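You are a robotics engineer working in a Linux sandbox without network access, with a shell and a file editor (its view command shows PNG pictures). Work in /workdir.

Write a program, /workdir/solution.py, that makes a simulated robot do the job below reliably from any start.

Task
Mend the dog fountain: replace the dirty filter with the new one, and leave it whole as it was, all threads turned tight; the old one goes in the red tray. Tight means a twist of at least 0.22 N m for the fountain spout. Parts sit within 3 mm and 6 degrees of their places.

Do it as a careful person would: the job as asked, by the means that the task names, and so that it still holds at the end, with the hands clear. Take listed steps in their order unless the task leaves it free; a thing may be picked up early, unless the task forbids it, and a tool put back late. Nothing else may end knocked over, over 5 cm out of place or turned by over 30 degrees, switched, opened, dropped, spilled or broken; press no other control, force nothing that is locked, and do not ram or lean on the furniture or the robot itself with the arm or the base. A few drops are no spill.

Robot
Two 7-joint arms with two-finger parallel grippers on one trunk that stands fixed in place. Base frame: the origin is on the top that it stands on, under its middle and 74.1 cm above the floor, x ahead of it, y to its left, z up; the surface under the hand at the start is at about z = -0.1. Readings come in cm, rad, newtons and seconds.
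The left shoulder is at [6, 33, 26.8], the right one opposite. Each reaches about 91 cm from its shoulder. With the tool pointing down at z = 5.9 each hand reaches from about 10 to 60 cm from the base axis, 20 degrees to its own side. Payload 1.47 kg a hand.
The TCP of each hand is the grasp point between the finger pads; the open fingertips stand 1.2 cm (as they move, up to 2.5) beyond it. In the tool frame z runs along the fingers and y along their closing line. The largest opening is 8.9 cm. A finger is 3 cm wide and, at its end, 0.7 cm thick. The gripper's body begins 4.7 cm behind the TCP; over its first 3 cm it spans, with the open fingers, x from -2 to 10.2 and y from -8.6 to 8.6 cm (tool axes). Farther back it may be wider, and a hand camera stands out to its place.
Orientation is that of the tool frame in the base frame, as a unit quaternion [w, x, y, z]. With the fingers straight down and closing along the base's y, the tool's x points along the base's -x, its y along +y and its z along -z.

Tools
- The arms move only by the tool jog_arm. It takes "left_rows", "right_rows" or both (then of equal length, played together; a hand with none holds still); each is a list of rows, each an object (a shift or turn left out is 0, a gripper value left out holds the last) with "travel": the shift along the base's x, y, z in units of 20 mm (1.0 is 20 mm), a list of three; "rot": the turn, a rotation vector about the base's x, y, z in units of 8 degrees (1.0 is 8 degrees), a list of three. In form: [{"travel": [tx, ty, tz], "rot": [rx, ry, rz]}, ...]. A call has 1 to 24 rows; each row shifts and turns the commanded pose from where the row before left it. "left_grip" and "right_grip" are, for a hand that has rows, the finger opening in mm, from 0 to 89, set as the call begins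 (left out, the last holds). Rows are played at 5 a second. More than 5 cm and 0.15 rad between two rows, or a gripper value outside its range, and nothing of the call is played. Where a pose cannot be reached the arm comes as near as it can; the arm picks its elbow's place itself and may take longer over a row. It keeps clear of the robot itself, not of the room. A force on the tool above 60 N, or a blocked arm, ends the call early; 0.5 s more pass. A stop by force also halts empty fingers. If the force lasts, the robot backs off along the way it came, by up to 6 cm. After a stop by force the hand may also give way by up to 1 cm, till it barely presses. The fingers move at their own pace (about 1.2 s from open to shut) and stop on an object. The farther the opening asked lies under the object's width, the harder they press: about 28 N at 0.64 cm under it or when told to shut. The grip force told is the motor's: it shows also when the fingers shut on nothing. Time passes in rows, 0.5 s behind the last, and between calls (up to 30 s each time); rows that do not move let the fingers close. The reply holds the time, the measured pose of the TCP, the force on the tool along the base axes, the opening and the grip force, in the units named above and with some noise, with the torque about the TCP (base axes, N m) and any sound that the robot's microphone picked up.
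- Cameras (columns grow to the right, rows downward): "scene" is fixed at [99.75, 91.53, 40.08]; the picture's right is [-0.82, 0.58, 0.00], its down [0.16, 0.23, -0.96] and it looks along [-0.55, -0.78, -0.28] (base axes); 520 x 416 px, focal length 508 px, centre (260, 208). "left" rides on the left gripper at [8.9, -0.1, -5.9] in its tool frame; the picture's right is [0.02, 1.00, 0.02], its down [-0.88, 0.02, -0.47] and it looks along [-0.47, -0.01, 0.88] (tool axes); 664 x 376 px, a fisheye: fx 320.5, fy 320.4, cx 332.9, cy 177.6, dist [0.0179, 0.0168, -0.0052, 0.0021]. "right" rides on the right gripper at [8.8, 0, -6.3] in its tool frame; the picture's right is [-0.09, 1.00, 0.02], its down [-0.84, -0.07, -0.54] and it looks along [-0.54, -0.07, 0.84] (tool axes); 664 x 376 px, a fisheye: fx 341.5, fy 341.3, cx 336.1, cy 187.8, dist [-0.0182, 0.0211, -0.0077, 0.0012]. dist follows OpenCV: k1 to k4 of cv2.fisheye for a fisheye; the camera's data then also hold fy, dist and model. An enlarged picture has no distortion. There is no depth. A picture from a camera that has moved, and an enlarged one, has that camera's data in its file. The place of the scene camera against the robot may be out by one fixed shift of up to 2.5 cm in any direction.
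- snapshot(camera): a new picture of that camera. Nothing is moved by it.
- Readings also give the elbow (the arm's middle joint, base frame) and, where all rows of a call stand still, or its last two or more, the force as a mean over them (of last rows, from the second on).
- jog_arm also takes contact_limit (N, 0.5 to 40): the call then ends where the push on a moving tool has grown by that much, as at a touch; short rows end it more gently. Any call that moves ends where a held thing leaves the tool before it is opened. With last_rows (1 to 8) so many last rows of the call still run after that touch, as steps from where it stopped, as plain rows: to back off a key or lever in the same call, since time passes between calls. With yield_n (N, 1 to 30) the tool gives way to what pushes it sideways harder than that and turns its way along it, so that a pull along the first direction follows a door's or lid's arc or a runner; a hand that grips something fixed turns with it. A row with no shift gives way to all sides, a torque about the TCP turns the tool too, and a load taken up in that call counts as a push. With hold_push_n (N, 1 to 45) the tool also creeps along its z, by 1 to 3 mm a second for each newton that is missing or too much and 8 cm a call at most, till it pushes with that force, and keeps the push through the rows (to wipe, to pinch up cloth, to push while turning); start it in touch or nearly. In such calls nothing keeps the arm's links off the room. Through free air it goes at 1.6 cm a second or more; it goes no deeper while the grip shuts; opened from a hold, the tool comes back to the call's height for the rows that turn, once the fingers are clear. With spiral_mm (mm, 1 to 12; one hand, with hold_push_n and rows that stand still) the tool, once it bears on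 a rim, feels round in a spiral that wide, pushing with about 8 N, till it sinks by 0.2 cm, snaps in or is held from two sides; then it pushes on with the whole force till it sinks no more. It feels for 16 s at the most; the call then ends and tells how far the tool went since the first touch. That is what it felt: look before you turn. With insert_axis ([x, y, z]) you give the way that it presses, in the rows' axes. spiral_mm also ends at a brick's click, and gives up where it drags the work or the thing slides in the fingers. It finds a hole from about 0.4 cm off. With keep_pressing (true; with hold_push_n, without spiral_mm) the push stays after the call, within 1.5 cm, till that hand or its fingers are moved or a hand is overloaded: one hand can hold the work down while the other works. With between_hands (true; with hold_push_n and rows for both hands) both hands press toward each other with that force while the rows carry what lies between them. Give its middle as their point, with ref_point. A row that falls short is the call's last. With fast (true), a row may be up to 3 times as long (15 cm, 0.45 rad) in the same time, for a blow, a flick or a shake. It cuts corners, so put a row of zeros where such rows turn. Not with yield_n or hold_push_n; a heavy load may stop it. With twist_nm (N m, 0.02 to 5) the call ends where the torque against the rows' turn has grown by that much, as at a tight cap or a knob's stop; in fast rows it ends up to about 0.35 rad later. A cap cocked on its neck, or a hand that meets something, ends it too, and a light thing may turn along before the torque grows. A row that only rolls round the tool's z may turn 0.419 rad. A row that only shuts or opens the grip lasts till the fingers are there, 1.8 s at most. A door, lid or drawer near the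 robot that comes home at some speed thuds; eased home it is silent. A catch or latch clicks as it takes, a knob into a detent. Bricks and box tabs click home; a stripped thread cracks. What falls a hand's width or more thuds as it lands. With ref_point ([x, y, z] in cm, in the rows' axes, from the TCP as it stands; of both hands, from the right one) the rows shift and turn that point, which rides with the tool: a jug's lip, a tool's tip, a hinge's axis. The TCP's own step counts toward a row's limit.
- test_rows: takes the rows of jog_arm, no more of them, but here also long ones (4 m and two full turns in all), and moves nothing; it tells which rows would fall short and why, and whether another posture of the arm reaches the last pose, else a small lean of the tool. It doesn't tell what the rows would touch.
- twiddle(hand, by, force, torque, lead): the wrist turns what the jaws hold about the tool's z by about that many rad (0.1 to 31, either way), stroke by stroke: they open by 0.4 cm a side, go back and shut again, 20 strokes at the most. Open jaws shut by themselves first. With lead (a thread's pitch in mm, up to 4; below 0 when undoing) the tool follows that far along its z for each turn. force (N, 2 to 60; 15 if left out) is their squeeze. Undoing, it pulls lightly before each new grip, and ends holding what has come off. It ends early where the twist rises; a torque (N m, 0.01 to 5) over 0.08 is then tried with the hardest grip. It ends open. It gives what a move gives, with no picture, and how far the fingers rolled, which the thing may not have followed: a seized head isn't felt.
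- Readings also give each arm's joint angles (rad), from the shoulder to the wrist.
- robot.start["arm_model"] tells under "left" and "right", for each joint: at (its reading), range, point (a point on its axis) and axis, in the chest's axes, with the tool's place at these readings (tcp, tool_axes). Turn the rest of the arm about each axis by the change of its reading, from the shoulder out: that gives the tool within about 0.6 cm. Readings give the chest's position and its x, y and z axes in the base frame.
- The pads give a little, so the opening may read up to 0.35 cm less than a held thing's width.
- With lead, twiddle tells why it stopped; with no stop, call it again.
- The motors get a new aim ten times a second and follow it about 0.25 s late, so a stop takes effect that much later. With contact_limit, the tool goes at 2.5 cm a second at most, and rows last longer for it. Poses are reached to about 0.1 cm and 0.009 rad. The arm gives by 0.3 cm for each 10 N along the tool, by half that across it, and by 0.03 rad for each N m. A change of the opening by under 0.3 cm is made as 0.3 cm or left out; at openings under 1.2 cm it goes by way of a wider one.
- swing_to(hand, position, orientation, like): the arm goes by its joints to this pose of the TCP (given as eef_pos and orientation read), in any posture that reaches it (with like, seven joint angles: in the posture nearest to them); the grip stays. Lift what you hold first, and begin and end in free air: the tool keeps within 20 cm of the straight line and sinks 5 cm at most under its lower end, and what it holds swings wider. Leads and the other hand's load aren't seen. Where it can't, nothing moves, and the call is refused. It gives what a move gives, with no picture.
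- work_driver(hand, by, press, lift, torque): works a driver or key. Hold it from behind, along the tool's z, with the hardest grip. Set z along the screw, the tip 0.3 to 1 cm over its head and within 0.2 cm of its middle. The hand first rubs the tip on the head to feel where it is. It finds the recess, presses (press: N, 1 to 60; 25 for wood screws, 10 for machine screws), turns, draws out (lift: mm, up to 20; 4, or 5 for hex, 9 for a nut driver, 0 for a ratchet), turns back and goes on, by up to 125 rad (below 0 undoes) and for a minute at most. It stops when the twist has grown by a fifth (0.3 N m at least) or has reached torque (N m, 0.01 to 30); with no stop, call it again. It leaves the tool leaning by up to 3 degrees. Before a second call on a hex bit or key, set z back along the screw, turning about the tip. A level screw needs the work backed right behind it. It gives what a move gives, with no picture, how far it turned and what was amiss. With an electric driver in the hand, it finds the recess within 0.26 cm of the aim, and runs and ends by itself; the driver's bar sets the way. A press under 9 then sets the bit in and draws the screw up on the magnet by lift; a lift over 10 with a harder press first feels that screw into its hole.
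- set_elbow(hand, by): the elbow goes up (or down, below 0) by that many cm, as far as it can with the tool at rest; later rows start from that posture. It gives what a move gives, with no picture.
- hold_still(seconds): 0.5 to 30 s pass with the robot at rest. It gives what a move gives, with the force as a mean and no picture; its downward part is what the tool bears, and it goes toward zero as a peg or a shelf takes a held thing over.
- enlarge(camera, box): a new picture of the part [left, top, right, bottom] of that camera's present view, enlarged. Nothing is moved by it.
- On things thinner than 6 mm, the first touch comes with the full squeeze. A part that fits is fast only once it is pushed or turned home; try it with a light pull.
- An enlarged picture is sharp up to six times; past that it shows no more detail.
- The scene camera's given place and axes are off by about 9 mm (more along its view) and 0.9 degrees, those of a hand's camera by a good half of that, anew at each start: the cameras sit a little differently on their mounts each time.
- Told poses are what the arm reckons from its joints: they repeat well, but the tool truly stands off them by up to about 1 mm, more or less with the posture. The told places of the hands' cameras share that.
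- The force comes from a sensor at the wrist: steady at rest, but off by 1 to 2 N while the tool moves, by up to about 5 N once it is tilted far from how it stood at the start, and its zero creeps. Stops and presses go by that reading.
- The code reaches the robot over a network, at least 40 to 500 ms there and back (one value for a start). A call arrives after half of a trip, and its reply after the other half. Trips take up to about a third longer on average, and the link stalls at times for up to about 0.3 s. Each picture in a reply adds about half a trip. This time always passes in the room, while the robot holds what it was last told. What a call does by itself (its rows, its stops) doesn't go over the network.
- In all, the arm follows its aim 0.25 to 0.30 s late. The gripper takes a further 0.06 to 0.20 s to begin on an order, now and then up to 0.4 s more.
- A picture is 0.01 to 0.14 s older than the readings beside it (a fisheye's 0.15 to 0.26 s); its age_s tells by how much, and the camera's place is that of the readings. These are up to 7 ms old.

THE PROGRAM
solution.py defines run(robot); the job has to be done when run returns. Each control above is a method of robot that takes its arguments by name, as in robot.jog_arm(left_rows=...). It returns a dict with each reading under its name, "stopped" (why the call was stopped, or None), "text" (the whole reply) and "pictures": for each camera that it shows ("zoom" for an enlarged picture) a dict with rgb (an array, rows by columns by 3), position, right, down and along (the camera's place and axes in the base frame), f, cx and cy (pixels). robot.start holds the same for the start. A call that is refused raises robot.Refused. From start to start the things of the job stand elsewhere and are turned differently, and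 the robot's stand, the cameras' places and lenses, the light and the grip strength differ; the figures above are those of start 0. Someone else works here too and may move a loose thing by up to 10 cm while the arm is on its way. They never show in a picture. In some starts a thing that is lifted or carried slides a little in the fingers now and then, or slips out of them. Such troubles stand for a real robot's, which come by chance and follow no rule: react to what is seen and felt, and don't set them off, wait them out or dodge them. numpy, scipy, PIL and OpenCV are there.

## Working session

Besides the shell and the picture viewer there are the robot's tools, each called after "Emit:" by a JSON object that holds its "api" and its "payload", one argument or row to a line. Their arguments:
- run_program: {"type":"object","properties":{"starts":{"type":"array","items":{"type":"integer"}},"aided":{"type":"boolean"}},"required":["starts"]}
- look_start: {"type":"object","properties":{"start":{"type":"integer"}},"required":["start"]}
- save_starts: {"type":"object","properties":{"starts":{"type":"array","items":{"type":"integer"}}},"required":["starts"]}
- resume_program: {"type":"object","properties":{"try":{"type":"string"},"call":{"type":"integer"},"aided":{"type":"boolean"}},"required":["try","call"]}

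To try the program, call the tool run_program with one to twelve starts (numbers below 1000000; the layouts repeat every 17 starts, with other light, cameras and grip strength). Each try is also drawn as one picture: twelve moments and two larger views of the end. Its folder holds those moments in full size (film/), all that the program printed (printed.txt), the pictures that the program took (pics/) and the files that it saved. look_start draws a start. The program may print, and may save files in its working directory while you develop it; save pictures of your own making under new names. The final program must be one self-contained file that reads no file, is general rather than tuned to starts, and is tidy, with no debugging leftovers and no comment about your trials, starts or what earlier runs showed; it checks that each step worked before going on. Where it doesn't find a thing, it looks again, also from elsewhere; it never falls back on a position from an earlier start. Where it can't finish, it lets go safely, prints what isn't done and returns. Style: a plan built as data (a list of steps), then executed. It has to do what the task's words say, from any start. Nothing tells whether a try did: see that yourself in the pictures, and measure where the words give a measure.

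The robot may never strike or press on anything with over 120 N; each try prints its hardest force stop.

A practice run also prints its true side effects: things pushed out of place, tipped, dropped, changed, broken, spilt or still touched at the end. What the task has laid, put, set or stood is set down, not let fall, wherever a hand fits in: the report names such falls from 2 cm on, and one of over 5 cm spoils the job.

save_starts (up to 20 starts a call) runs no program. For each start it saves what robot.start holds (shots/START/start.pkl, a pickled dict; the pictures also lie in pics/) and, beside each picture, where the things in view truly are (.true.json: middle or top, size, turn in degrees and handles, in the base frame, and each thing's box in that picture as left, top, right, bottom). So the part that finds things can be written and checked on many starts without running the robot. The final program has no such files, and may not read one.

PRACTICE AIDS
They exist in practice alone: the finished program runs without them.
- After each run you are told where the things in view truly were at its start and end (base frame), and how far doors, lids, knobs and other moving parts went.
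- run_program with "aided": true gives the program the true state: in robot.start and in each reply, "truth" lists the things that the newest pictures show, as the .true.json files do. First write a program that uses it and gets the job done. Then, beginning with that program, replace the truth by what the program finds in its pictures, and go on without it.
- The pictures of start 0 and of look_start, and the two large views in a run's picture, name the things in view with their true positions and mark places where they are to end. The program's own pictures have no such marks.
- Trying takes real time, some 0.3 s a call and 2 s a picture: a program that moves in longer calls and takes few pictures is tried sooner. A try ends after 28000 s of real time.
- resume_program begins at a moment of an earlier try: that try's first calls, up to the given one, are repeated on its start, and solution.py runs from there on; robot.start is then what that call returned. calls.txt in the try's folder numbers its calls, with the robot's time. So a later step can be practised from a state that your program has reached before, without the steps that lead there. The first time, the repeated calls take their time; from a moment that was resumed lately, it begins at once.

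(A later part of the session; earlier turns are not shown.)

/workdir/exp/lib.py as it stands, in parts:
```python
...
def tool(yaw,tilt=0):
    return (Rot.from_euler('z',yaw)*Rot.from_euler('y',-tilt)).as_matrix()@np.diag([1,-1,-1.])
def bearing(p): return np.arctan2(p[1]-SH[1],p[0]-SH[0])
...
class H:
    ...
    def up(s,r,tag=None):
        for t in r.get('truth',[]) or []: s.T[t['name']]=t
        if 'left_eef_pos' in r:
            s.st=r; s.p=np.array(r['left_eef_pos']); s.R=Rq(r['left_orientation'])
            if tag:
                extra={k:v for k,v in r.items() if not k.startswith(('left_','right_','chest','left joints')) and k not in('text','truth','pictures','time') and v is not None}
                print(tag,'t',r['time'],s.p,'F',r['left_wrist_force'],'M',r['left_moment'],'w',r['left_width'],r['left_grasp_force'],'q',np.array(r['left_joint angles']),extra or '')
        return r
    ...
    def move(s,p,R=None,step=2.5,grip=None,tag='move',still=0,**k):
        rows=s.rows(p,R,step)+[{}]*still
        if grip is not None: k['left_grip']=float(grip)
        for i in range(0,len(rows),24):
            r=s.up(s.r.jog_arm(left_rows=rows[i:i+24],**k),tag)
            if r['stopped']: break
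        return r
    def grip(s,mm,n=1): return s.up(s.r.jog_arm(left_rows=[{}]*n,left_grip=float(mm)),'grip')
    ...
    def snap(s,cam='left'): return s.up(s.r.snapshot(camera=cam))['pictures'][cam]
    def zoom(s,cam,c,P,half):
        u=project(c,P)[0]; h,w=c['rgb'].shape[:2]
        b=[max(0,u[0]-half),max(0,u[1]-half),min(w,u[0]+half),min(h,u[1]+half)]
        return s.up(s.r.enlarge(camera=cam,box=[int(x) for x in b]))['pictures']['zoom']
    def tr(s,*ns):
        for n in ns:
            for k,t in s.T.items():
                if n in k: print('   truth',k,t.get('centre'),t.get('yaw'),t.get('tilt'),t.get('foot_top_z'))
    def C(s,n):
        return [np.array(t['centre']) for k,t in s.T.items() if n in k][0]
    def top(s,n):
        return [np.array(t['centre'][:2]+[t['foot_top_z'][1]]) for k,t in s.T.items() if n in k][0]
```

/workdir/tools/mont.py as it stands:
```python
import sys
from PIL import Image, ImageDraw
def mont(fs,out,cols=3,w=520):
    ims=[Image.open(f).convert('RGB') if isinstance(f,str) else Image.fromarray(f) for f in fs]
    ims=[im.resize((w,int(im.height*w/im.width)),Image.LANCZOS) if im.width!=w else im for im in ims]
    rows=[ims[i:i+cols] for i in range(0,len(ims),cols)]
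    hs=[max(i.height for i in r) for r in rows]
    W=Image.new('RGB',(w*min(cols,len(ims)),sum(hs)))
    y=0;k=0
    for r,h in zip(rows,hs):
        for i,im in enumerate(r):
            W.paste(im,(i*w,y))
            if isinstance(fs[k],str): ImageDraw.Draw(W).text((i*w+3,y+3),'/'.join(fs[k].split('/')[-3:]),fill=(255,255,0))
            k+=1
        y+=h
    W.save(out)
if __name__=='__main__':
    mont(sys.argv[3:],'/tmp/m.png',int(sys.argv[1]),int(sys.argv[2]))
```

View /tmp/m.png

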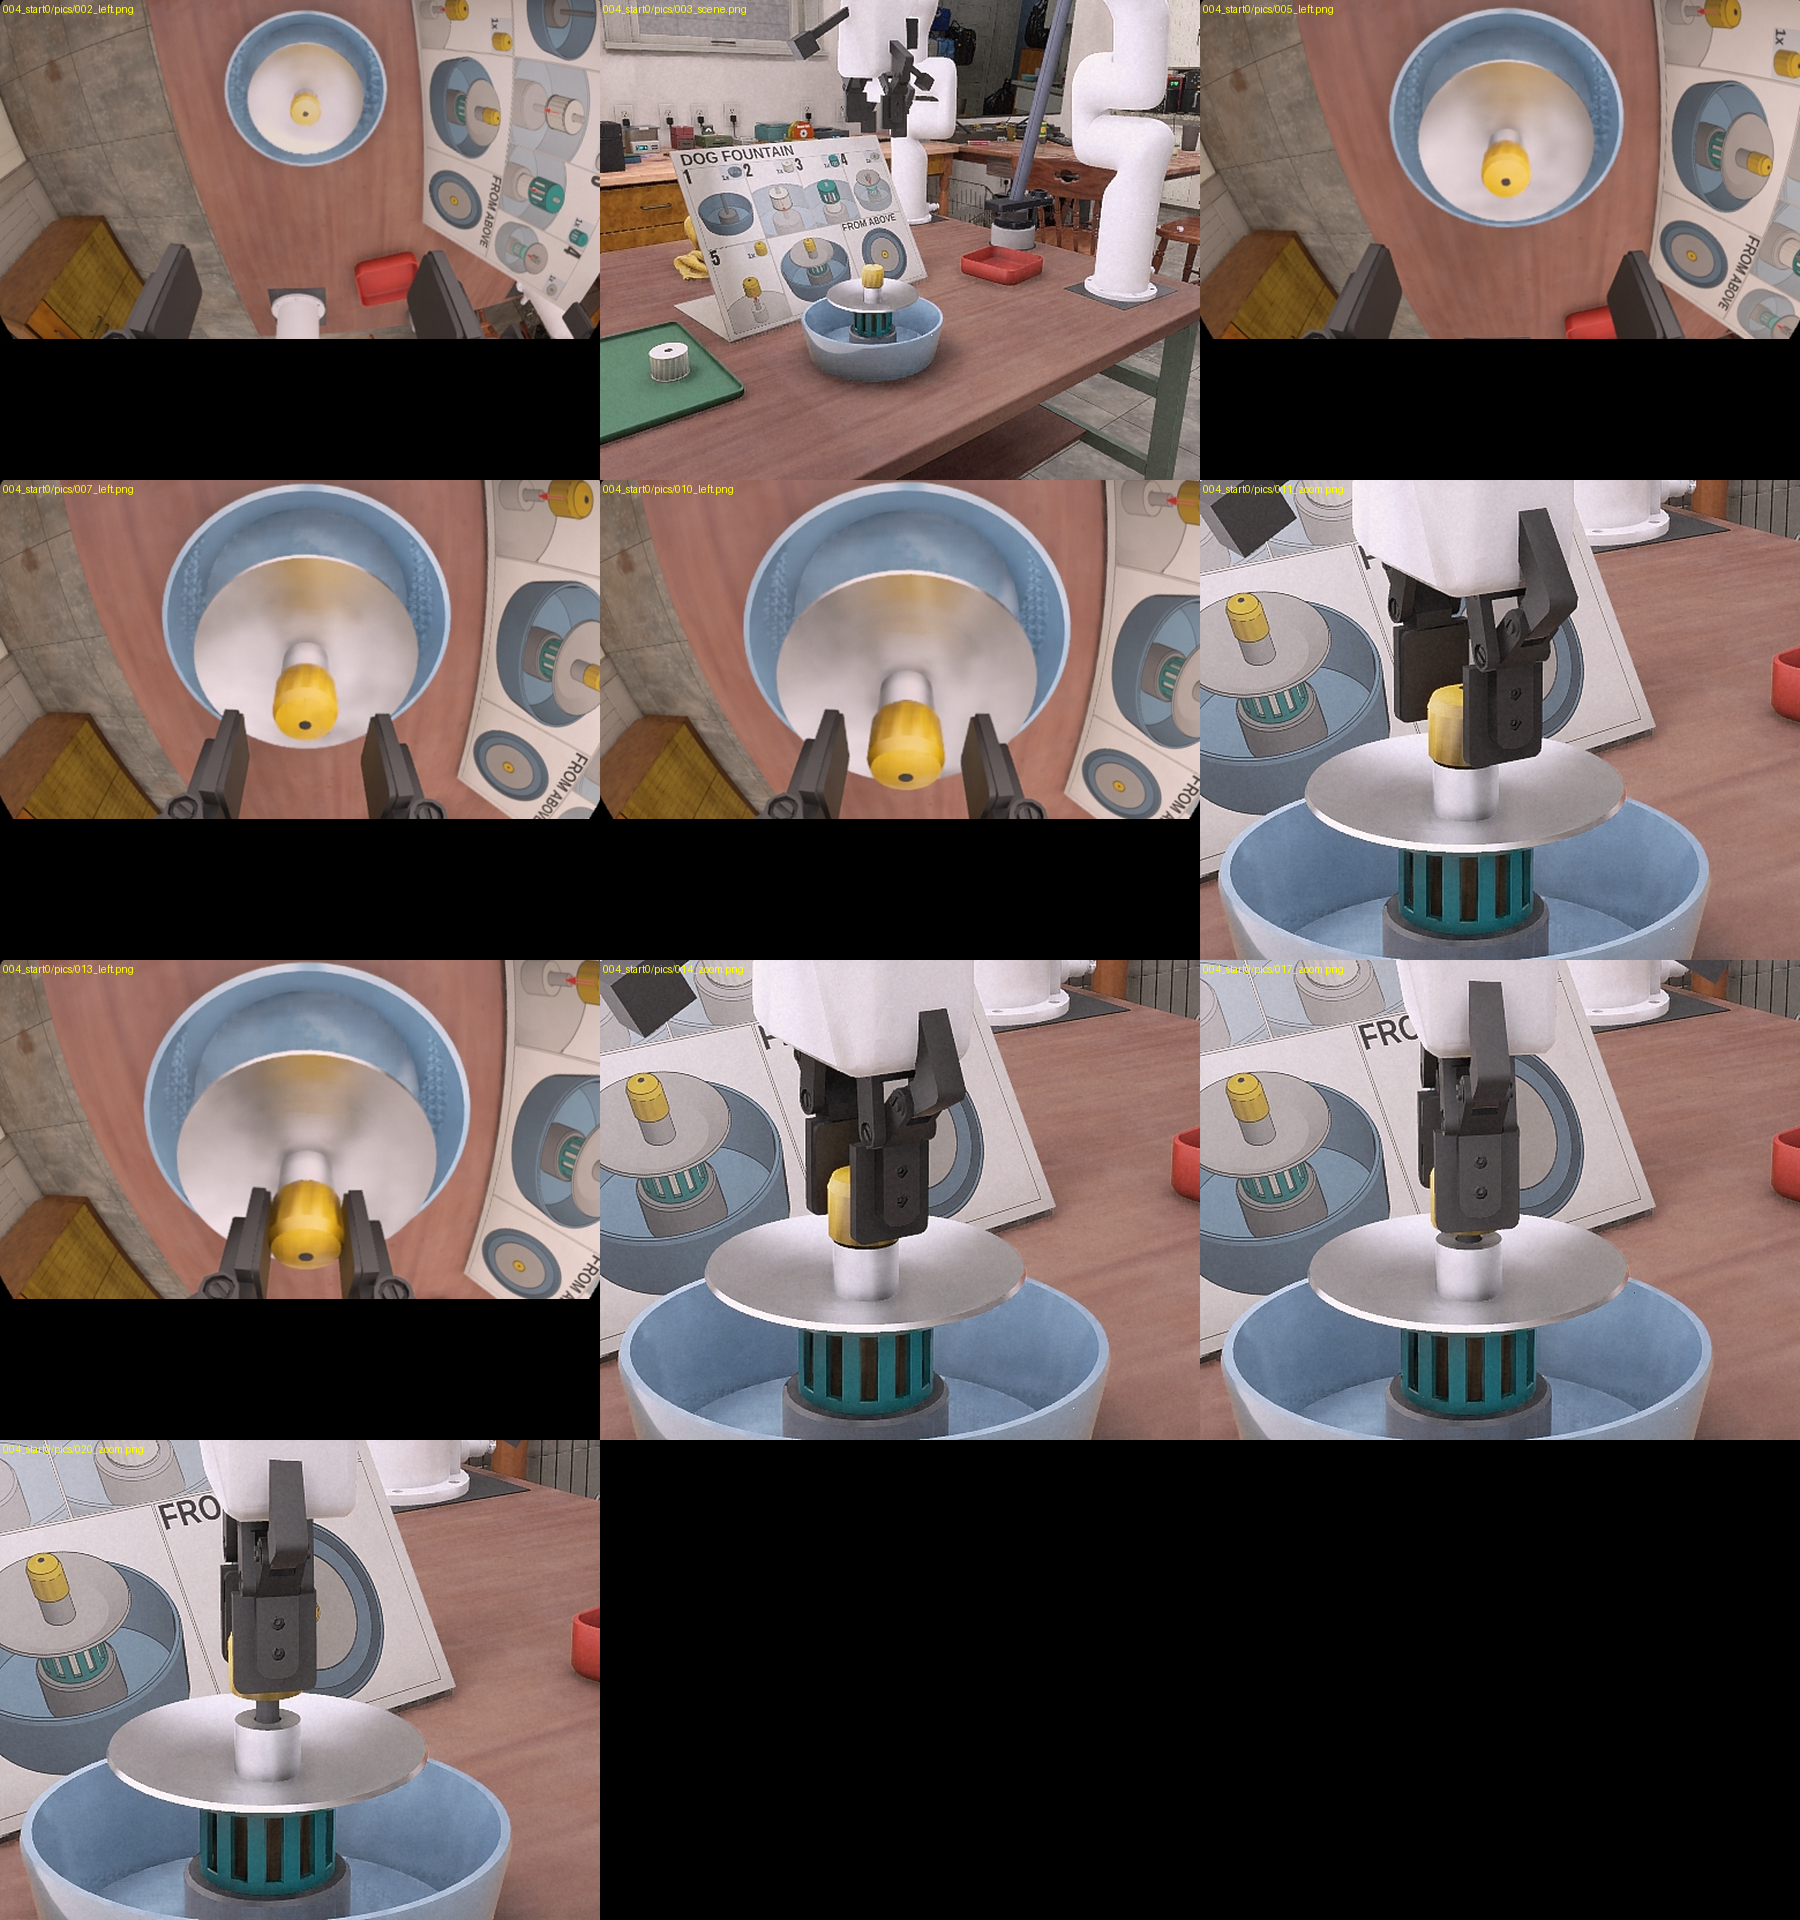

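```bash
cd /workdir; cat > exp/e2.py <<'E'
def run(robot):
    h=H(robot); sc=h.snap('scene')
    ax=h.C('bowl'); b=bearing(ax); R=tool(b)
    def park(xy,dz,w):
        p=h.p.copy()
        h.move([p[0],p[1],20],step=1); h.snap()
        h.move([p[0],p[1],20],R); h.snap()
        h.move([*xy,20],R)
        h.move([*xy,p[2]-dz+1],R)
        h.move([*xy,p[2]-dz-1],R,step=0.2,contact_limit=3)
        h.grip(w); h.move([*xy,22],R); h.snap()
    park((26,38),11.4,50)
    for n,xy,dz,w,g,o in (('dish',(37,30),7.7,45,17,0.9),('cage',(26,26),3.8,75,48,0.3),('dirty',(17.2,13.4),3.4,66,40,0.3)):
        t=h.top(n)
        h.move([t[0],t[1],22],R,grip=w); h.snap()
        h.move([t[0],t[1],16],R); c=h.snap(); h.zoom('left',c,t,110)
        h.move(t+[0,0,o],R,step=1,contact_limit=5)
        h.grip(g); h.snap(); h.zoom('scene',sc,t,60)
        park(xy,dz,w); h.tr(n,'bowl')
    h.move([t[0],t[1],22],R); c=h.snap(); h.zoom('left',c,t,110);h.zoom('scene',sc,t,60)
    f=h.top('new'); b=bearing(f); R=tool(b,np.radians(30))
    h.move([78,22,20],R,grip=0); h.snap()
    h.move([80,25,4],R)
    h.move([80,25,1],R,step=0.2,contact_limit=4); h.snap('scene'); h.tr('green')
    h.move(h.p+[0,0,0.35],R,step=0.2)
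    h.move(h.p+[-6,0,0],R,step=0.3,contact_limit=12); h.snap('scene');h.tr('green','new')
    h.move(h.p+[0.5,0,0],R); h.move(h.p+[0,0,10],R); h.snap();h.tr('green','new')
E
cat exp/lib.py exp/e2.py > solution.py
```

```text
(no output)
```

Emit:
{"api": "resume_program", "payload": {
  "try": "004_start0",
  "call": 17,
  "aided": true
}}

```text
start 0: the program ran to its end; ended at 240 s after 83 calls; force stops 0; side effects: none; picture: runs/005_start0/film.png
truly, at the start (base frame, cm): fountain bowl middle [57.9, 28.3, 5.9], turned -166.0 degrees; new filter middle [83.3, 19.3, 2.0], turned -120.0 degrees; filter cage middle [57.9, 28.3, 5.7], turned -166.0 degrees; drinking dish middle [57.9, 28.3, 8.9], turned -166.0 degrees; fountain spout middle [57.9, 28.3, 11.7], turned -113.0 degrees; dirty filter middle [57.9, 28.3, 5.4], turned -166.0 degrees; fountain scrap top [17.2, 13.4, 0.3], turned -168.0 degrees; dog fountain leaflet middle [54.2, 1.8, 13.2], turned -171.0 degrees; red tray middle [17.2, 13.4, 1.6], turned -168.0 degrees; yellow t-shirt middle [61.4, -24.2, 3.1], its own corners (two of the hem, then the upper outer ends) [[60.5, -16.3, 0.1], [61.8, -23.5, 0.1], [51.9, -29.7, 0.0], [68.8, -18.3, 0.0]], the middle of its top edge [59.7, -32.7, 0.4], 20% lying open
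truly, at the end (base frame, cm): fountain bowl middle [57.9, 28.4, 5.9], turned -163.0 degrees; new filter middle [81.5, 19.6, 2.0], turned -117.0 degrees; filter cage middle [38.3, 29.3, 1.9], turned -170.0 degrees; drinking dish middle [38.3, 29.3, 5.1], turned -170.0 degrees; fountain spout middle [26.0, 38.0, 1.3], turned 70.0 degrees; dirty filter middle [17.3, 13.4, 2.0], turned -166.0 degrees; fountain scrap top [17.2, 13.4, 0.3], turned -168.0 degrees; green parts tray middle [87.9, 17.9, 0.5], turned -174.0 degrees; dog fountain leaflet middle [54.2, 1.8, 13.2], turned -171.0 degrees; red tray middle [17.2, 13.4, 1.6], turned -168.0 degrees; yellow t-shirt middle [61.4, -24.2, 3.1], its own corners (two of the hem, then the upper outer ends) [[60.5, -16.3, 0.1], [61.8, -23.5, 0.1], [51.9, -29.7, 0.0], [68.8, -18.3, 0.0]], the middle of its top edge [59.7, -32.7, 0.4], 20% lying open
6, 0.02] w 4.48 14.9 q [ 0.66 -0.47  0.57  3.08  0.51  0.53  0.64] {'stopped': "stopped in row 8 (left hand): the force on the tool changed by as much as was asked; the commanded pose now lies on the row's line, as far along as the tool got", 'stopped in row 8 (left hand)': "the force on the tool changed by as much as was asked; the commanded pose now lies on the row's line, as far along as the tool got"}
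grip t 212.0 [17.25 13.33  4.03] F [-0.2, -0.1, 0.1] M [0.01, -0.02, 0.01] w 6.61 0.0 q [ 0.66 -0.47  0.57  3.08  0.51  0.53  0.64] 
move t 214.4 [17.17 13.54 22.07] F [0.0, 0.1, -0.1] M [-0.01, 0.0, 0.0] w 6.61 0.2 q [ 0.61 -0.98  0.35  2.76  0.29  1.35  0.65] 
   truth dirty filter [17.3, 13.4, 2.0] -166.0 0 [0.3, 3.7]
   truth fountain bowl [57.9, 28.4, 5.9] -163.0 0 [-0.1, 12.0]
move t 219.5 [57.86 28.43 22.05] F [-0.4, 0.2, 0.4] M [-0.03, -0.07, 0.0] w 6.61 0.0 q [ 0.18  0.17 -0.1   1.85  0.02  1.12 -0.02] 
move t 223.8 [77.99 22.03 19.91] F [-0.1, 0.1, -0.4] M [0.0, -0.02, 0.01] w 0.0 20.4 q [ 0.19  0.58 -0.04  1.52  0.07  0.52 -0.07] 
move t 226.5 [80.08 24.98  4.15] F [-0.1, -0.5, 0.1] M [0.06, 0.01, 0.05] w 0.0 20.0 q [ 0.09  0.9   0.02  1.48  0.1   0.24 -0.17] 
move t 228.9 [80.07 24.95  3.14] F [0.0, 0.0, 0.7] M [-0.01, 0.01, 0.0] w 0.0 22.8 q [ 0.09  0.92  0.02  1.47  0.1   0.23 -0.17] {'stopped': "stopped in row 8 (left hand): the force on the tool changed by as much as was asked; the commanded pose now lies on the row's line, as far along as the tool got", 'stopped in row 8 (left hand)': "the force on the tool changed by as much as was asked; the commanded pose now lies on the row's line, as far along as the tool got"}
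   truth green parts tray [89.5, 17.2, 0.5] -177.0 0 [-0.1, 1.1]
move t 230.6 [80.   24.96  3.46] F [0.1, -0.1, 0.0] M [0.02, 0.02, 0.01] w 0.0 20.6 q [ 0.09  0.91  0.02  1.46  0.1   0.25 -0.17] 
move t 235.5 [73.99 25.    3.49] F [0.1, 0.3, 0.1] M [-0.03, 0.02, -0.01] w 0.0 20.1 q [ 0.1   0.74  0.03  1.79  0.11  0.09 -0.17] 
   truth green parts tray [87.7, 18.0, 0.5] -173.0 0 [-0.1, 1.1]
   truth new filter [81.3, 19.6, 2.0] -116.0 0 [0.3, 3.7]
move t 237.3 [74.5  24.99  3.58] F [-0.6, 0.8, 1.4] M [0.01, 0.03, 0.0] w 0.0 20.3 q [ 0.09  0.75  0.04  1.77  0.11  0.1  -0.17] 
move t 239.0 [74.44 24.97 13.42] F [-0.1, -0.1, -0.6] M [0.02, -0.04, 0.02] w 0.0 20.4 q [ 0.12  0.55  0.    1.78  0.09  0.28 -0.14] 
   truth green parts tray [87.9, 17.9, 0.5] -174.0 0 [-0.1, 1.1]
   truth new filter [81.5, 19.6, 2.0] -117.0 0 [0.3, 3.7]
```

```bash
cd /workdir; sed -i "s/extra={k:v for k,v in r.items() if not k.startswith(('left_',/extra={k:str(v)[:110] for k,v in r.items() if not k.startswith(('stopped in','left_',/" exp/lib.py; cut -c1-95 runs/005_start0/printed.txt | head -48; ls runs/005_start0/pics/*.png | wc -l; python3 tools/mont.py 5 380 $(ls runs/005_start0/pics/*.png | tail -n 33)
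```

```text
move t 104.3 [57.91 28.39 20.03] F [-0.1, 0.1, 0.0] M [-0.01, -0.01, 0.0] w 2.96 28.1 q [ 0.38 
move t 110.4 [57.98 28.39 20.02] F [-0.1, 0.1, 0.1] M [-0.02, 0.0, 0.0] w 2.96 27.8 q [ 0.15  0
move t 114.5 [26.04 38.04 19.96] F [-0.1, 0.1, 0.1] M [-0.03, -0.02, 0.01] w 2.96 27.4 q [-0.04
move t 116.8 [25.94 37.97  3.96] F [-0.3, 0.3, -0.3] M [-0.04, -0.04, 0.0] w 2.96 27.6 q [-0.02
move t 119.3 [26.06 38.01  3.03] F [-0.4, 0.1, 0.5] M [-0.03, -0.06, 0.01] w 2.96 27.6 q [-0.02
grip t 120.8 [26.05 38.01  3.02] F [-0.3, -0.1, 0.4] M [0.01, -0.04, 0.01] w 5.05 0.0 q [-0.02 
move t 123.3 [25.95 37.97 22.02] F [-0.2, -0.1, 0.1] M [0.02, -0.03, 0.01] w 5.05 0.2 q [ 0.04 
move t 127.4 [57.87 28.38 21.98] F [-0.2, -0.5, 0.2] M [0.06, -0.05, 0.01] w 4.56 0.0 q [ 0.23 
move t 129.5 [57.9  28.54 15.96] F [-0.2, 0.1, 0.0] M [0.01, -0.04, 0.01] w 4.52 0.1 q [ 0.22  
move t 133.6 [57.87 28.36 11.08] F [-0.1, -0.1, 0.2] M [0.01, -0.01, 0.0] w 4.52 0.1 q [ 0.22  
grip t 135.3 [57.88 28.33 11.06] F [0.0, 0.1, 0.2] M [-0.03, -0.01, 0.01] w 2.58 22.6 q [ 0.22 
move t 138.9 [57.9  28.32 19.96] F [-0.2, 0.0, -1.0] M [0.0, -0.02, 0.01] w 2.58 22.3 q [ 0.22 
move t 140.4 [57.9  28.32 19.99] F [0.0, -0.1, -1.2] M [0.01, 0.02, 0.01] w 2.58 22.3 q [ 0.22 
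move t 143.6 [36.99 30.08 20.02] F [0.0, 0.2, -1.3] M [-0.01, 0.01, 0.0] w 2.58 22.4 q [ 0.25 -
move t 146.5 [38.38 29.87  6.66] F [0.7, -1.1, 45.1] M [0.14, 0.44, 0.06] w 2.51 27.3 q [ 0.26 
move t 147.8 [38.43 29.87  6.68] F [-0.8, 0.3, 3.0] M [0.01, 0.11, -0.01] w 2.51 27.1 q [ 0.26 
grip t 149.2 [38.36 29.91  6.57] F [-0.3, 0.2, 0.3] M [-0.03, -0.03, 0.0] w 4.48 0.0 q [ 0.25 -
move t 151.5 [36.97 29.93 22.06] F [-0.2, 0.1, 0.0] M [-0.02, -0.02, 0.0] w 4.48 0.1 q [ 0.23 -
   truth drinking dish [38.5, 29.8, 5.1] -170.0 0 [3.9, 6.3]
   truth fountain bowl [57.9, 28.4, 5.9] -163.0 0 [-0.1, 12.0]
move t 153.7 [38.59 29.87 21.93] F [-0.3, -0.1, 0.0] M [0.03, -0.04, 0.01] w 7.49 0.1 q [ 0.24 
move t 155.6 [38.51 29.75 16.01] F [-0.3, 0.0, 0.1] M [0.0, -0.04, 0.01] w 7.49 0.0 q [ 0.23 -0
move t 161.7 [38.46 29.8   6.12] F [-0.5, -0.1, 1.1] M [-0.03, -0.06, 0.01] w 7.52 0.4 q [ 0.24
grip t 164.2 [38.67 29.76  6.43] F [-0.5, 0.3, 6.2] M [0.07, 0.01, 0.0] w 4.83 0.8 q [ 0.24 -0.
move t 168.8 [38.45 29.76 19.71] F [-0.2, 0.1, -0.1] M [-0.01, -0.02, 0.0] w 4.79 0.0 q [ 0.22 
move t 170.2 [38.71 29.72 20.01] F [-0.2, 0.0, -0.1] M [-0.01, -0.03, 0.01] w 4.79 0.1 q [ 0.22
move t 172.9 [25.92 26.04 19.95] F [-0.6, 0.4, 0.0] M [-0.04, -0.09, 0.0] w 4.79 0.0 q [ 0.29 -
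move t 175.2 [26.04 25.98  3.61] F [-0.6, -0.1, 0.3] M [0.03, -0.09, 0.0] w 4.79 0.0 q [ 0.3  -
move t 177.8 [26.13 25.93  2.28] F [-0.4, 0.0, 0.1] M [0.01, -0.04, 0.0] w 4.79 0.0 q [ 0.3  -0
grip t 179.3 [26.05 25.99  2.27] F [-0.2, 0.0, 0.0] M [0.02, -0.02, 0.01] w 7.49 0.0 q [ 0.3  -
move t 181.8 [25.89 25.96 22.02] F [-0.2, 0.0, -0.1] M [0.0, -0.03, 0.0] w 7.49 0.1 q [ 0.28 -0
   truth filter cage [38.3, 29.3, 1.9] -170.0 0 [-0.1, 3.9]
   truth fountain bowl [57.9, 28.4, 5.9] -163.0 0 [-0.1, 12.0]
move t 185.7 [57.94 28.44 21.98] F [-0.4, -0.3, -0.1] M [0.04, -0.04, -0.01] w 6.61 0.0 q [ 0.1
move t 187.6 [57.92 28.42 16.03] F [0.2, -0.1, 0.2] M [0.0, 0.05, 0.0] w 6.61 0.1 q [ 0.17  0.2
move t 192.9 [57.91 28.35  7.37] F [-0.1, 0.0, -0.1] M [0.0, -0.01, 0.03] w 6.61 0.1 q [ 0.17  
grip t 195.1 [57.9 28.4  7.4] F [-0.2, -0.1, 0.6] M [0.02, -0.03, 0.04] w 4.52 16.2 q [ 0.17  0
move t 199.4 [57.91 28.41 20.04] F [0.0, -0.3, -0.4] M [0.04, 0.01, 0.01] w 4.52 16.6 q [ 0.17 
move t 201.0 [57.92 28.41 20.01] F [0.0, -0.1, -0.6] M [0.01, 0.0, 0.0] w 4.52 16.8 q [ 0.17  0
move t 206.0 [17.2  13.52 19.93] F [-0.1, 0.2, -0.1] M [-0.02, -0.01, 0.01] w 4.48 15.2 q [ 0.6
move t 208.0 [17.23 13.34  5.06] F [-0.1, -0.2, 0.0] M [0.03, 0.0, 0.01] w 4.48 15.3 q [ 0.67 -
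move t 210.3 [17.25 13.33  4.03] F [-0.2, 0.2, 0.8] M [-0.01, -0.06, 0.02] w 4.48 14.9 q [ 0.66
grip t 212.0 [17.25 13.33  4.03] F [-0.2, -0.1, 0.1] M [0.01, -0.02, 0.01] w 6.61 0.0 q [ 0.66 
move t 214.4 [17.17 13.54 22.07] F [0.0, 0.1, -0.1] M [-0.01, 0.0, 0.0] w 6.61 0.2 q [ 0.61 -0.
   truth dirty filter [17.3, 13.4, 2.0] -166.0 0 [0.3, 3.7]
   truth fountain bowl [57.9, 28.4, 5.9] -163.0 0 [-0.1, 12.0]
move t 219.5 [57.86 28.43 22.05] F [-0.4, 0.2, 0.4] M [-0.03, -0.07, 0.0] w 6.61 0.0 q [ 0.18  
move t 223.8 [77.99 22.03 19.91] F [-0.1, 0.1, -0.4] M [0.0, -0.02, 0.01] w 0.0 20.4 q [ 0.19  
36
```

View /tmp/m.png

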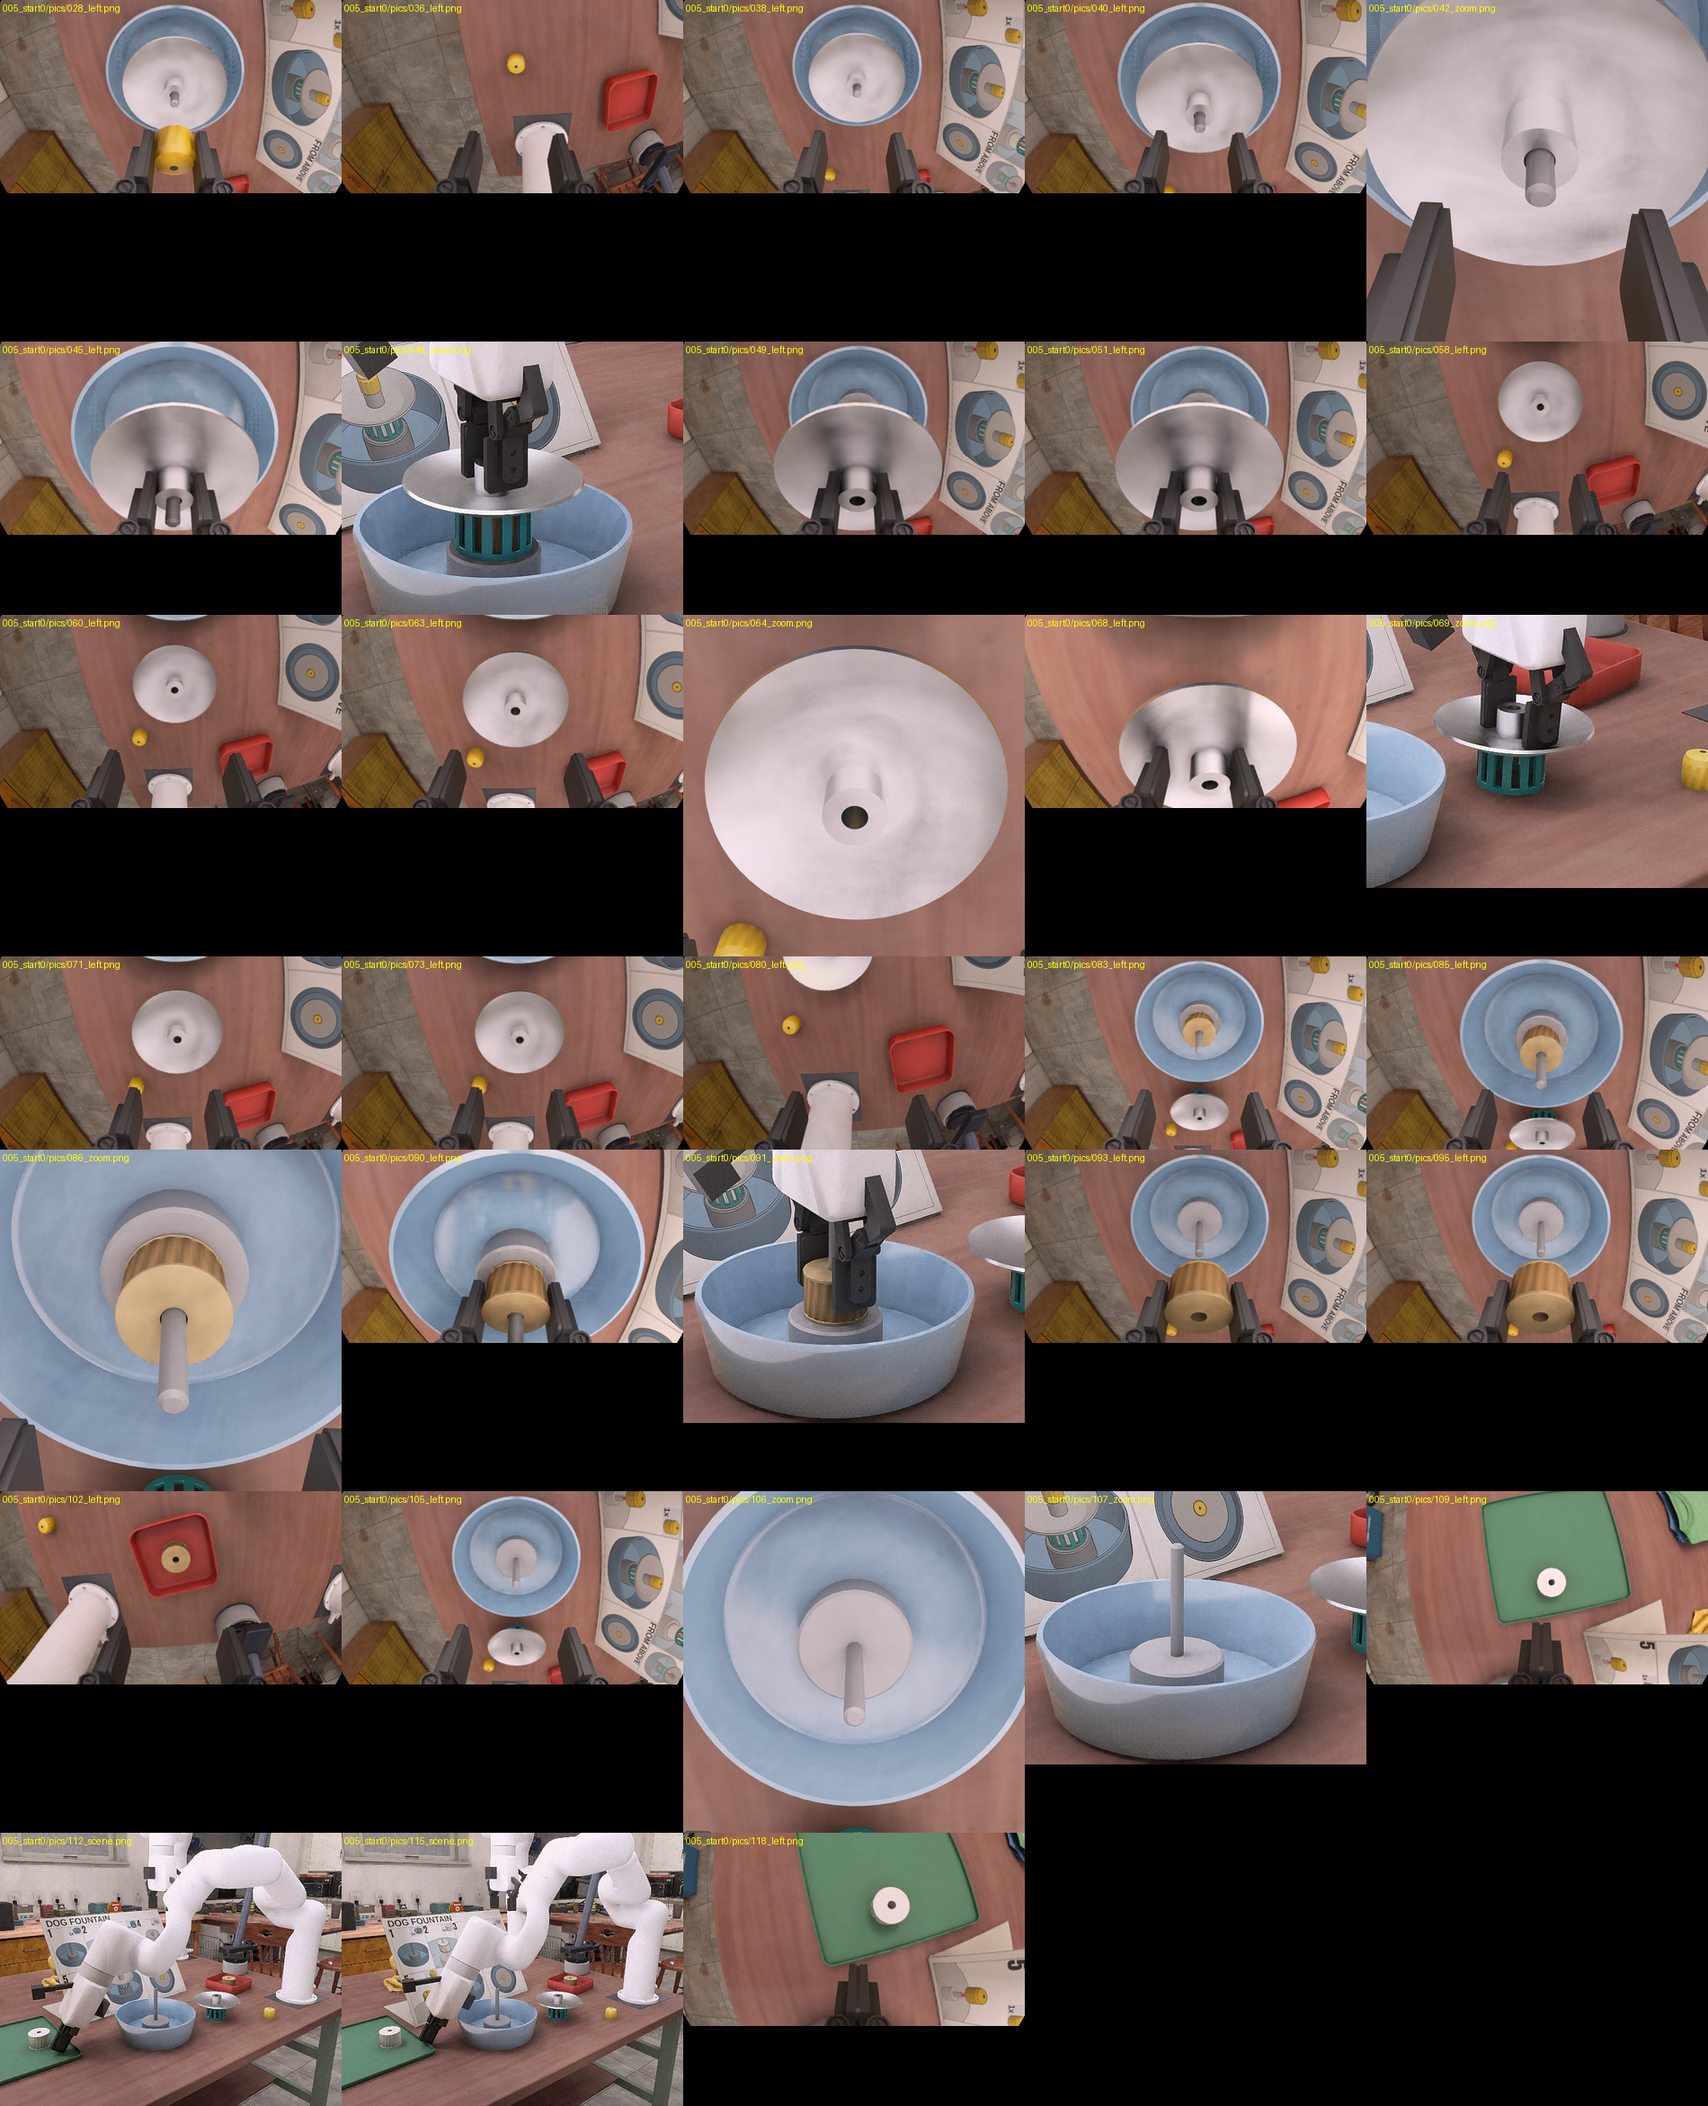

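```bash
cd /workdir; cat > exp/e3.py <<'E'
def run(robot):
    h=H(robot); sc=h.snap('scene'); h.snap()
    ax=h.top('bowl'); b=bearing(ax); R0=tool(b)
    def fine(p,R):
        h.move(p,R,tag=None); h.move(p,R,still=2)
    f=h.top('new'); R=tool(bearing(f),np.radians(30))
    h.move(f+[0,0,8],R,grip=70,tag=None); h.snap()
    fine(f+[-0.8,0.1,0.1],R); h.grip(0); h.snap(); h.zoom('scene',sc,f,60)
    h.move(h.p+[0,0,14],R); h.snap(); h.tr('new')
    off=h.R.T@(h.top('new')-h.p); R=tool(b,np.radians(30))
    fine(ax+[0,0,4.0]-R@off,R); h.snap(); h.zoom('scene',sc,ax,60); h.tr('new','bowl')
    h.move(h.p+[0,0,-9.5],R,step=0.4,contact_limit=4); h.snap(); h.tr('new','bowl')
    h.grip(66); h.move(h.p+[0,0,15],R,tag=None); h.snap();h.tr('new','bowl')
    t=h.top('dish')
    h.move([*t[:2],22],R0,grip=50,tag=None); fine(t+[0,0,0.9],R0); h.grip(0); h.move(h.p+[0,0,13.5],R0); h.snap(); h.tr('dish','cage')
    off=h.top('dish')-h.p
    fine(ax+[0,0,7]-off,R0); h.zoom('scene',sc,ax,60)
    h.move(h.p+[0,0,-9.5],R0,step=0.4,contact_limit=4); h.snap('scene'); h.tr('dish','cage','bowl')
    for i in range(3): h.move(h.p+[0,0,-0.15],R0,still=2)
    h.snap('scene'); h.tr('dish','cage','bowl')
    h.move(h.p+[0,0,0.2],R0,still=2)
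    h.grip(45); h.move(h.p+[0,0,10],R0,tag=None)
    t=h.top('spout')
    h.move([*t[:2],20],R0,grip=50,tag=None); fine(t+[0,0,0.4],R0); h.grip(0); h.move(h.p+[0,0,15],R0); h.snap(); h.tr('spout')
    off=h.top('spout')-h.p
    fine(ax+[0,0,3.4]-off,R0)
    h.move(h.p+[0,0,-3],R0,step=0.2,contact_limit=4); h.snap(); h.tr('spout')
    r=h.up(robot.twiddle(hand='left',by=25,force=20,torque=0.35,lead=2),'twiddle'); h.snap(); h.tr('spout','bowl','dish')
    r=h.up(robot.twiddle(hand='left',by=25,force=20,torque=0.35,lead=2),'twiddle'); h.snap(); h.tr('spout','bowl','dish')
E
cat exp/lib.py exp/e3.py > solution.py
```

```text
(no output)
```

Emit:
{"api": "resume_program", "payload": {
  "try": "005_start0",
  "call": 83,
  "aided": true
}}

```text
start 0: the program ran to its end; ended at 315 s after 53 calls; force stops 0; side effects: none; picture: runs/006_start0/film.png
truly, at the start (base frame, cm): fountain bowl middle [57.9, 28.3, 5.9], turned -166.0 degrees; new filter middle [83.3, 19.3, 2.0], turned -120.0 degrees; filter cage middle [57.9, 28.3, 5.7], turned -166.0 degrees; drinking dish middle [57.9, 28.3, 8.9], turned -166.0 degrees; fountain spout middle [57.9, 28.3, 11.7], turned -113.0 degrees; dirty filter middle [57.9, 28.3, 5.4], turned -166.0 degrees; fountain scrap top [17.2, 13.4, 0.3], turned -168.0 degrees; dog fountain leaflet middle [54.2, 1.8, 13.2], turned -171.0 degrees; red tray middle [17.2, 13.4, 1.6], turned -168.0 degrees; yellow t-shirt middle [61.4, -24.2, 3.1], its own corners (two of the hem, then the upper outer ends) [[60.5, -16.3, 0.1], [61.8, -23.5, 0.1], [51.9, -29.7, 0.0], [68.8, -18.3, 0.0]], the middle of its top edge [59.7, -32.7, 0.4], 20% lying open
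truly, at the end (base frame, cm): fountain bowl middle [63.8, 27.9, 5.9], turned -161.0 degrees; new filter middle [64.1, 28.3, 12.9], turned -109.0 degrees; filter cage middle [58.7, 25.8, 3.3], turned -76.0 degrees; drinking dish middle [45.8, 28.5, 1.2], turned 178.0 degrees; fountain spout middle [61.1, 34.1, 2.0], turned 109.0 degrees; dirty filter middle [21.7, 15.0, 2.0], turned -176.0 degrees; fountain scrap top [21.8, 15.0, 0.3], turned 178.0 degrees; dog fountain leaflet middle [54.2, 1.8, 13.2], turned -171.0 degrees; red tray middle [21.8, 15.0, 1.6], turned 178.0 degrees; green parts tray middle [89.5, 17.2, 0.5], turned -177.0 degrees; yellow t-shirt middle [61.4, -24.2, 3.1], its own corners (two of the hem, then the upper outer ends) [[60.5, -16.3, 0.1], [61.8, -23.5, 0.1], [51.9, -29.7, 0.0], [68.8, -18.3, 0.0]], the middle of its top edge [59.7, -32.7, 0.4], 20% lying open
63.0, 28.0, 5.9] -161.0 0 [-0.1, 12.0]
move t 261.6 [57.82 28.32 18.1 ] F [-0.5, -0.4, -1.1] M [0.07, -0.08, 0.01] w 2.51 28.2 q [-0.29  0.23  0.41  1.92 -0.12  1.02  0.08] 
move t 263.1 [57.82 28.32 18.  ] F [-0.3, -0.2, -0.2] M [0.07, -0.09, 0.01] w 2.51 28.0 q [-0.29  0.23  0.41  1.92 -0.11  1.02  0.08] 
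move t 264.6 [57.82 28.31 17.93] F [-1.1, 0.0, 1.6] M [0.02, -0.11, 0.01] w 2.51 27.7 q [-0.29  0.23  0.41  1.92 -0.11  1.01  0.08] 
   truth drinking dish [57.8, 28.3, 15.8] -170.0 3 [14.2, 17.4]
   truth filter cage [58.0, 28.3, 12.6] -170.0 3 [10.5, 14.8]
   truth fountain bowl [63.0, 28.0, 5.9] -161.0 0 [-0.1, 12.0]
move t 266.4 [57.8  28.31 17.97] F [-0.4, 0.0, -0.9] M [0.01, -0.02, -0.01] w 2.51 27.9 q [-0.29  0.23  0.41  1.92 -0.11  1.02  0.09] 
grip t 267.9 [57.79 28.3  18.02] F [-0.1, -0.3, -0.1] M [0.05, -0.01, -0.01] w 4.48 0.0 q [-0.29  0.23  0.41  1.92 -0.11  1.02  0.09] 
move t 276.9 [26.02 37.97  3.11] F [-0.1, -0.2, 0.1] M [0.04, -0.01, 0.0] w 5.02 0.1 q [-0.47 -0.5   0.39  3.16  0.41  0.48 -0.58] 
grip t 278.5 [26.02 37.97  3.11] F [-0.5, -0.1, 0.5] M [0.0, -0.05, 0.0] w 2.96 27.3 q [-0.47 -0.5   0.39  3.16  0.41  0.48 -0.58] 
move t 280.6 [26.03 38.   18.15] F [-0.4, 0.0, 0.1] M [0.03, -0.04, 0.01] w 2.96 27.8 q [-0.53 -1.03  0.27  2.91  0.24  1.26 -0.56] 
   truth fountain spout [26.0, 38.0, 16.3] 69.0 1 [14.9, 17.7]
move t 286.2 [57.89 28.33 15.9 ] F [-0.1, 0.0, 0.1] M [0.0, 0.0, 0.01] w 2.96 27.5 q [-0.56  0.3   0.71  1.94 -0.24  0.97  0.17] 
move t 290.0 [57.93 28.43 12.87] F [-0.4, -0.3, 0.4] M [0.04, -0.07, 0.0] w 2.96 28.2 q [-0.54  0.36  0.68  1.96 -0.28  0.92  0.19] 
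   truth fountain spout [57.8, 28.4, 11.1] 69.0 1 [9.7, 12.4]
twiddle t 311.9 [57.74 28.37 12.44] F [0.0, -0.3, 0.0] M [0.04, 0.0, 0.0] w 0.0 15.4 q [-0.46  0.34  0.59  1.98 -0.23  0.89 -0.01] {'stopped': 'the grip shut on nothing', 'fingers rolled': '3.316', 'strokes': '2'}
   truth fountain spout [61.1, 34.1, 2.0] 109.0 180 [0.6, 3.3]
   truth fountain bowl [63.8, 27.9, 5.9] -161.0 0 [-0.1, 12.0]
   truth drinking dish [45.8, 28.5, 1.2] 178.0 0 [-0.1, 2.4]
twiddle t 314.7 [57.74 28.36 12.44] F [-0.1, -0.2, 0.4] M [0.03, -0.02, 0.0] w 0.0 15.7 q [-0.46  0.34  0.59  1.98 -0.23  0.89 -0.01] {'stopped': 'the jaws are shut, and hold nothing', 'fingers rolled': '0.0', 'strokes': '0'}
   truth fountain spout [61.1, 34.1, 2.0] 109.0 180 [0.6, 3.3]
   truth fountain bowl [63.8, 27.9, 5.9] -161.0 0 [-0.1, 12.0]
   truth drinking dish [45.8, 28.5, 1.2] 178.0 0 [-0.1, 2.4]
```

```bash
cd /workdir; sed -E 's/q \[[^]]*\]//' $(ls -d runs/* | tail -1)/printed.txt | cut -c1-220
```

```text
move t 223.7 [82.56 19.37  3.76] F [0.0, 0.1, -0.2] M [-0.02, 0.0, 0.0] w 7.03 0.0  
grip t 226.1 [82.56 19.38  3.76] F [-0.2, -0.1, 0.2] M [0.0, 0.0, 0.01] w 4.48 27.5  
move t 229.1 [82.52 19.37 17.72] F [0.0, -0.1, -0.6] M [0.0, -0.01, 0.02] w 4.48 27.2  
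   truth new filter [83.3, 19.2, 16.0] -120.0 0 [14.3, 17.7]
move t 234.2 [57.14 28.42 16.03] F [0.0, -0.1, -0.2] M [0.01, 0.0, 0.02] w 4.48 27.7  
   truth new filter [57.9, 28.4, 14.2] -115.0 0 [12.5, 15.9]
   truth fountain bowl [57.9, 28.4, 5.9] -163.0 0 [-0.1, 12.0]
move t 237.0 [57.07 28.49 14.94] F [0.2, 0.0, -5.7] M [0.0, 0.12, 0.01] w 4.48 27.6  {'stopped': 'stopped in row 5 (left hand): the force on the tool changed by as much as was asked; the commanded pose now li'}
   truth new filter [57.8, 28.5, 13.2] -115.0 0 [11.5, 14.9]
   truth fountain bowl [57.8, 28.5, 5.9] -163.0 0 [-0.1, 12.0]
grip t 239.8 [57.29 28.43 15.06] F [0.1, 0.0, -0.2] M [0.0, 0.0, 0.0] w 6.61 0.0  
   truth new filter [58.0, 28.4, 13.2] -115.0 0 [11.5, 14.9]
   truth fountain bowl [58.0, 28.4, 5.9] -163.0 0 [-0.1, 12.0]
move t 248.9 [38.27 29.3   7.22] F [-0.1, -0.1, 0.0] M [0.02, 0.0, 0.0] w 5.02 0.0  
grip t 250.5 [38.27 29.31  7.21] F [-0.1, 0.0, 0.0] M [0.04, -0.01, 0.0] w 2.51 28.1  
move t 252.6 [38.23 29.37 20.77] F [-0.2, -0.3, -1.2] M [0.05, -0.03, 0.01] w 2.51 27.7  
   truth drinking dish [38.3, 29.4, 18.6] -169.0 0 [17.3, 19.9]
   truth filter cage [38.2, 29.3, 15.4] -169.0 0 [13.4, 17.4]
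move t 257.1 [57.83 28.3  19.88] F [-0.3, -0.1, -1.2] M [0.03, -0.04, 0.0] w 2.51 27.9  
move t 259.6 [57.81 28.33 18.25] F [-0.1, -0.3, -1.6] M [0.04, -0.01, 0.01] w 2.51 27.9  {'stopped': 'stopped in row 6 (left hand): the force on the tool changed by as much as was asked; the commanded pose now li'}
   truth drinking dish [57.8, 28.3, 16.1] -170.0 2 [14.6, 17.7]
   truth filter cage [57.9, 28.3, 13.0] -170.0 2 [10.9, 15.0]
   truth fountain bowl [63.0, 28.0, 5.9] -161.0 0 [-0.1, 12.0]
move t 261.6 [57.82 28.32 18.1 ] F [-0.5, -0.4, -1.1] M [0.07, -0.08, 0.01] w 2.51 28.2  
move t 263.1 [57.82 28.32 18.  ] F [-0.3, -0.2, -0.2] M [0.07, -0.09, 0.01] w 2.51 28.0  
move t 264.6 [57.82 28.31 17.93] F [-1.1, 0.0, 1.6] M [0.02, -0.11, 0.01] w 2.51 27.7  
   truth drinking dish [57.8, 28.3, 15.8] -170.0 3 [14.2, 17.4]
   truth filter cage [58.0, 28.3, 12.6] -170.0 3 [10.5, 14.8]
   truth fountain bowl [63.0, 28.0, 5.9] -161.0 0 [-0.1, 12.0]
move t 266.4 [57.8  28.31 17.97] F [-0.4, 0.0, -0.9] M [0.01, -0.02, -0.01] w 2.51 27.9  
grip t 267.9 [57.79 28.3  18.02] F [-0.1, -0.3, -0.1] M [0.05, -0.01, -0.01] w 4.48 0.0  
move t 276.9 [26.02 37.97  3.11] F [-0.1, -0.2, 0.1] M [0.04, -0.01, 0.0] w 5.02 0.1  
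grip t 278.5 [26.02 37.97  3.11] F [-0.5, -0.1, 0.5] M [0.0, -0.05, 0.0] w 2.96 27.3  
move t 280.6 [26.03 38.   18.15] F [-0.4, 0.0, 0.1] M [0.03, -0.04, 0.01] w 2.96 27.8  
   truth fountain spout [26.0, 38.0, 16.3] 69.0 1 [14.9, 17.7]
move t 286.2 [57.89 28.33 15.9 ] F [-0.1, 0.0, 0.1] M [0.0, 0.0, 0.01] w 2.96 27.5  
move t 290.0 [57.93 28.43 12.87] F [-0.4, -0.3, 0.4] M [0.04, -0.07, 0.0] w 2.96 28.2  
   truth fountain spout [57.8, 28.4, 11.1] 69.0 1 [9.7, 12.4]
twiddle t 311.9 [57.74 28.37 12.44] F [0.0, -0.3, 0.0] M [0.04, 0.0, 0.0] w 0.0 15.4  {'stopped': 'the grip shut on nothing', 'fingers rolled': '3.316', 'strokes': '2'}
   truth fountain spout [61.1, 34.1, 2.0] 109.0 180 [0.6, 3.3]
   truth fountain bowl [63.8, 27.9, 5.9] -161.0 0 [-0.1, 12.0]
   truth drinking dish [45.8, 28.5, 1.2] 178.0 0 [-0.1, 2.4]
twiddle t 314.7 [57.74 28.36 12.44] F [-0.1, -0.2, 0.4] M [0.03, -0.02, 0.0] w 0.0 15.7  {'stopped': 'the jaws are shut, and hold nothing', 'fingers rolled': '0.0', 'strokes': '0'}
   truth fountain spout [61.1, 34.1, 2.0] 109.0 180 [0.6, 3.3]
   truth fountain bowl [63.8, 27.9, 5.9] -161.0 0 [-0.1, 12.0]
   truth drinking dish [45.8, 28.5, 1.2] 178.0 0 [-0.1, 2.4]
```

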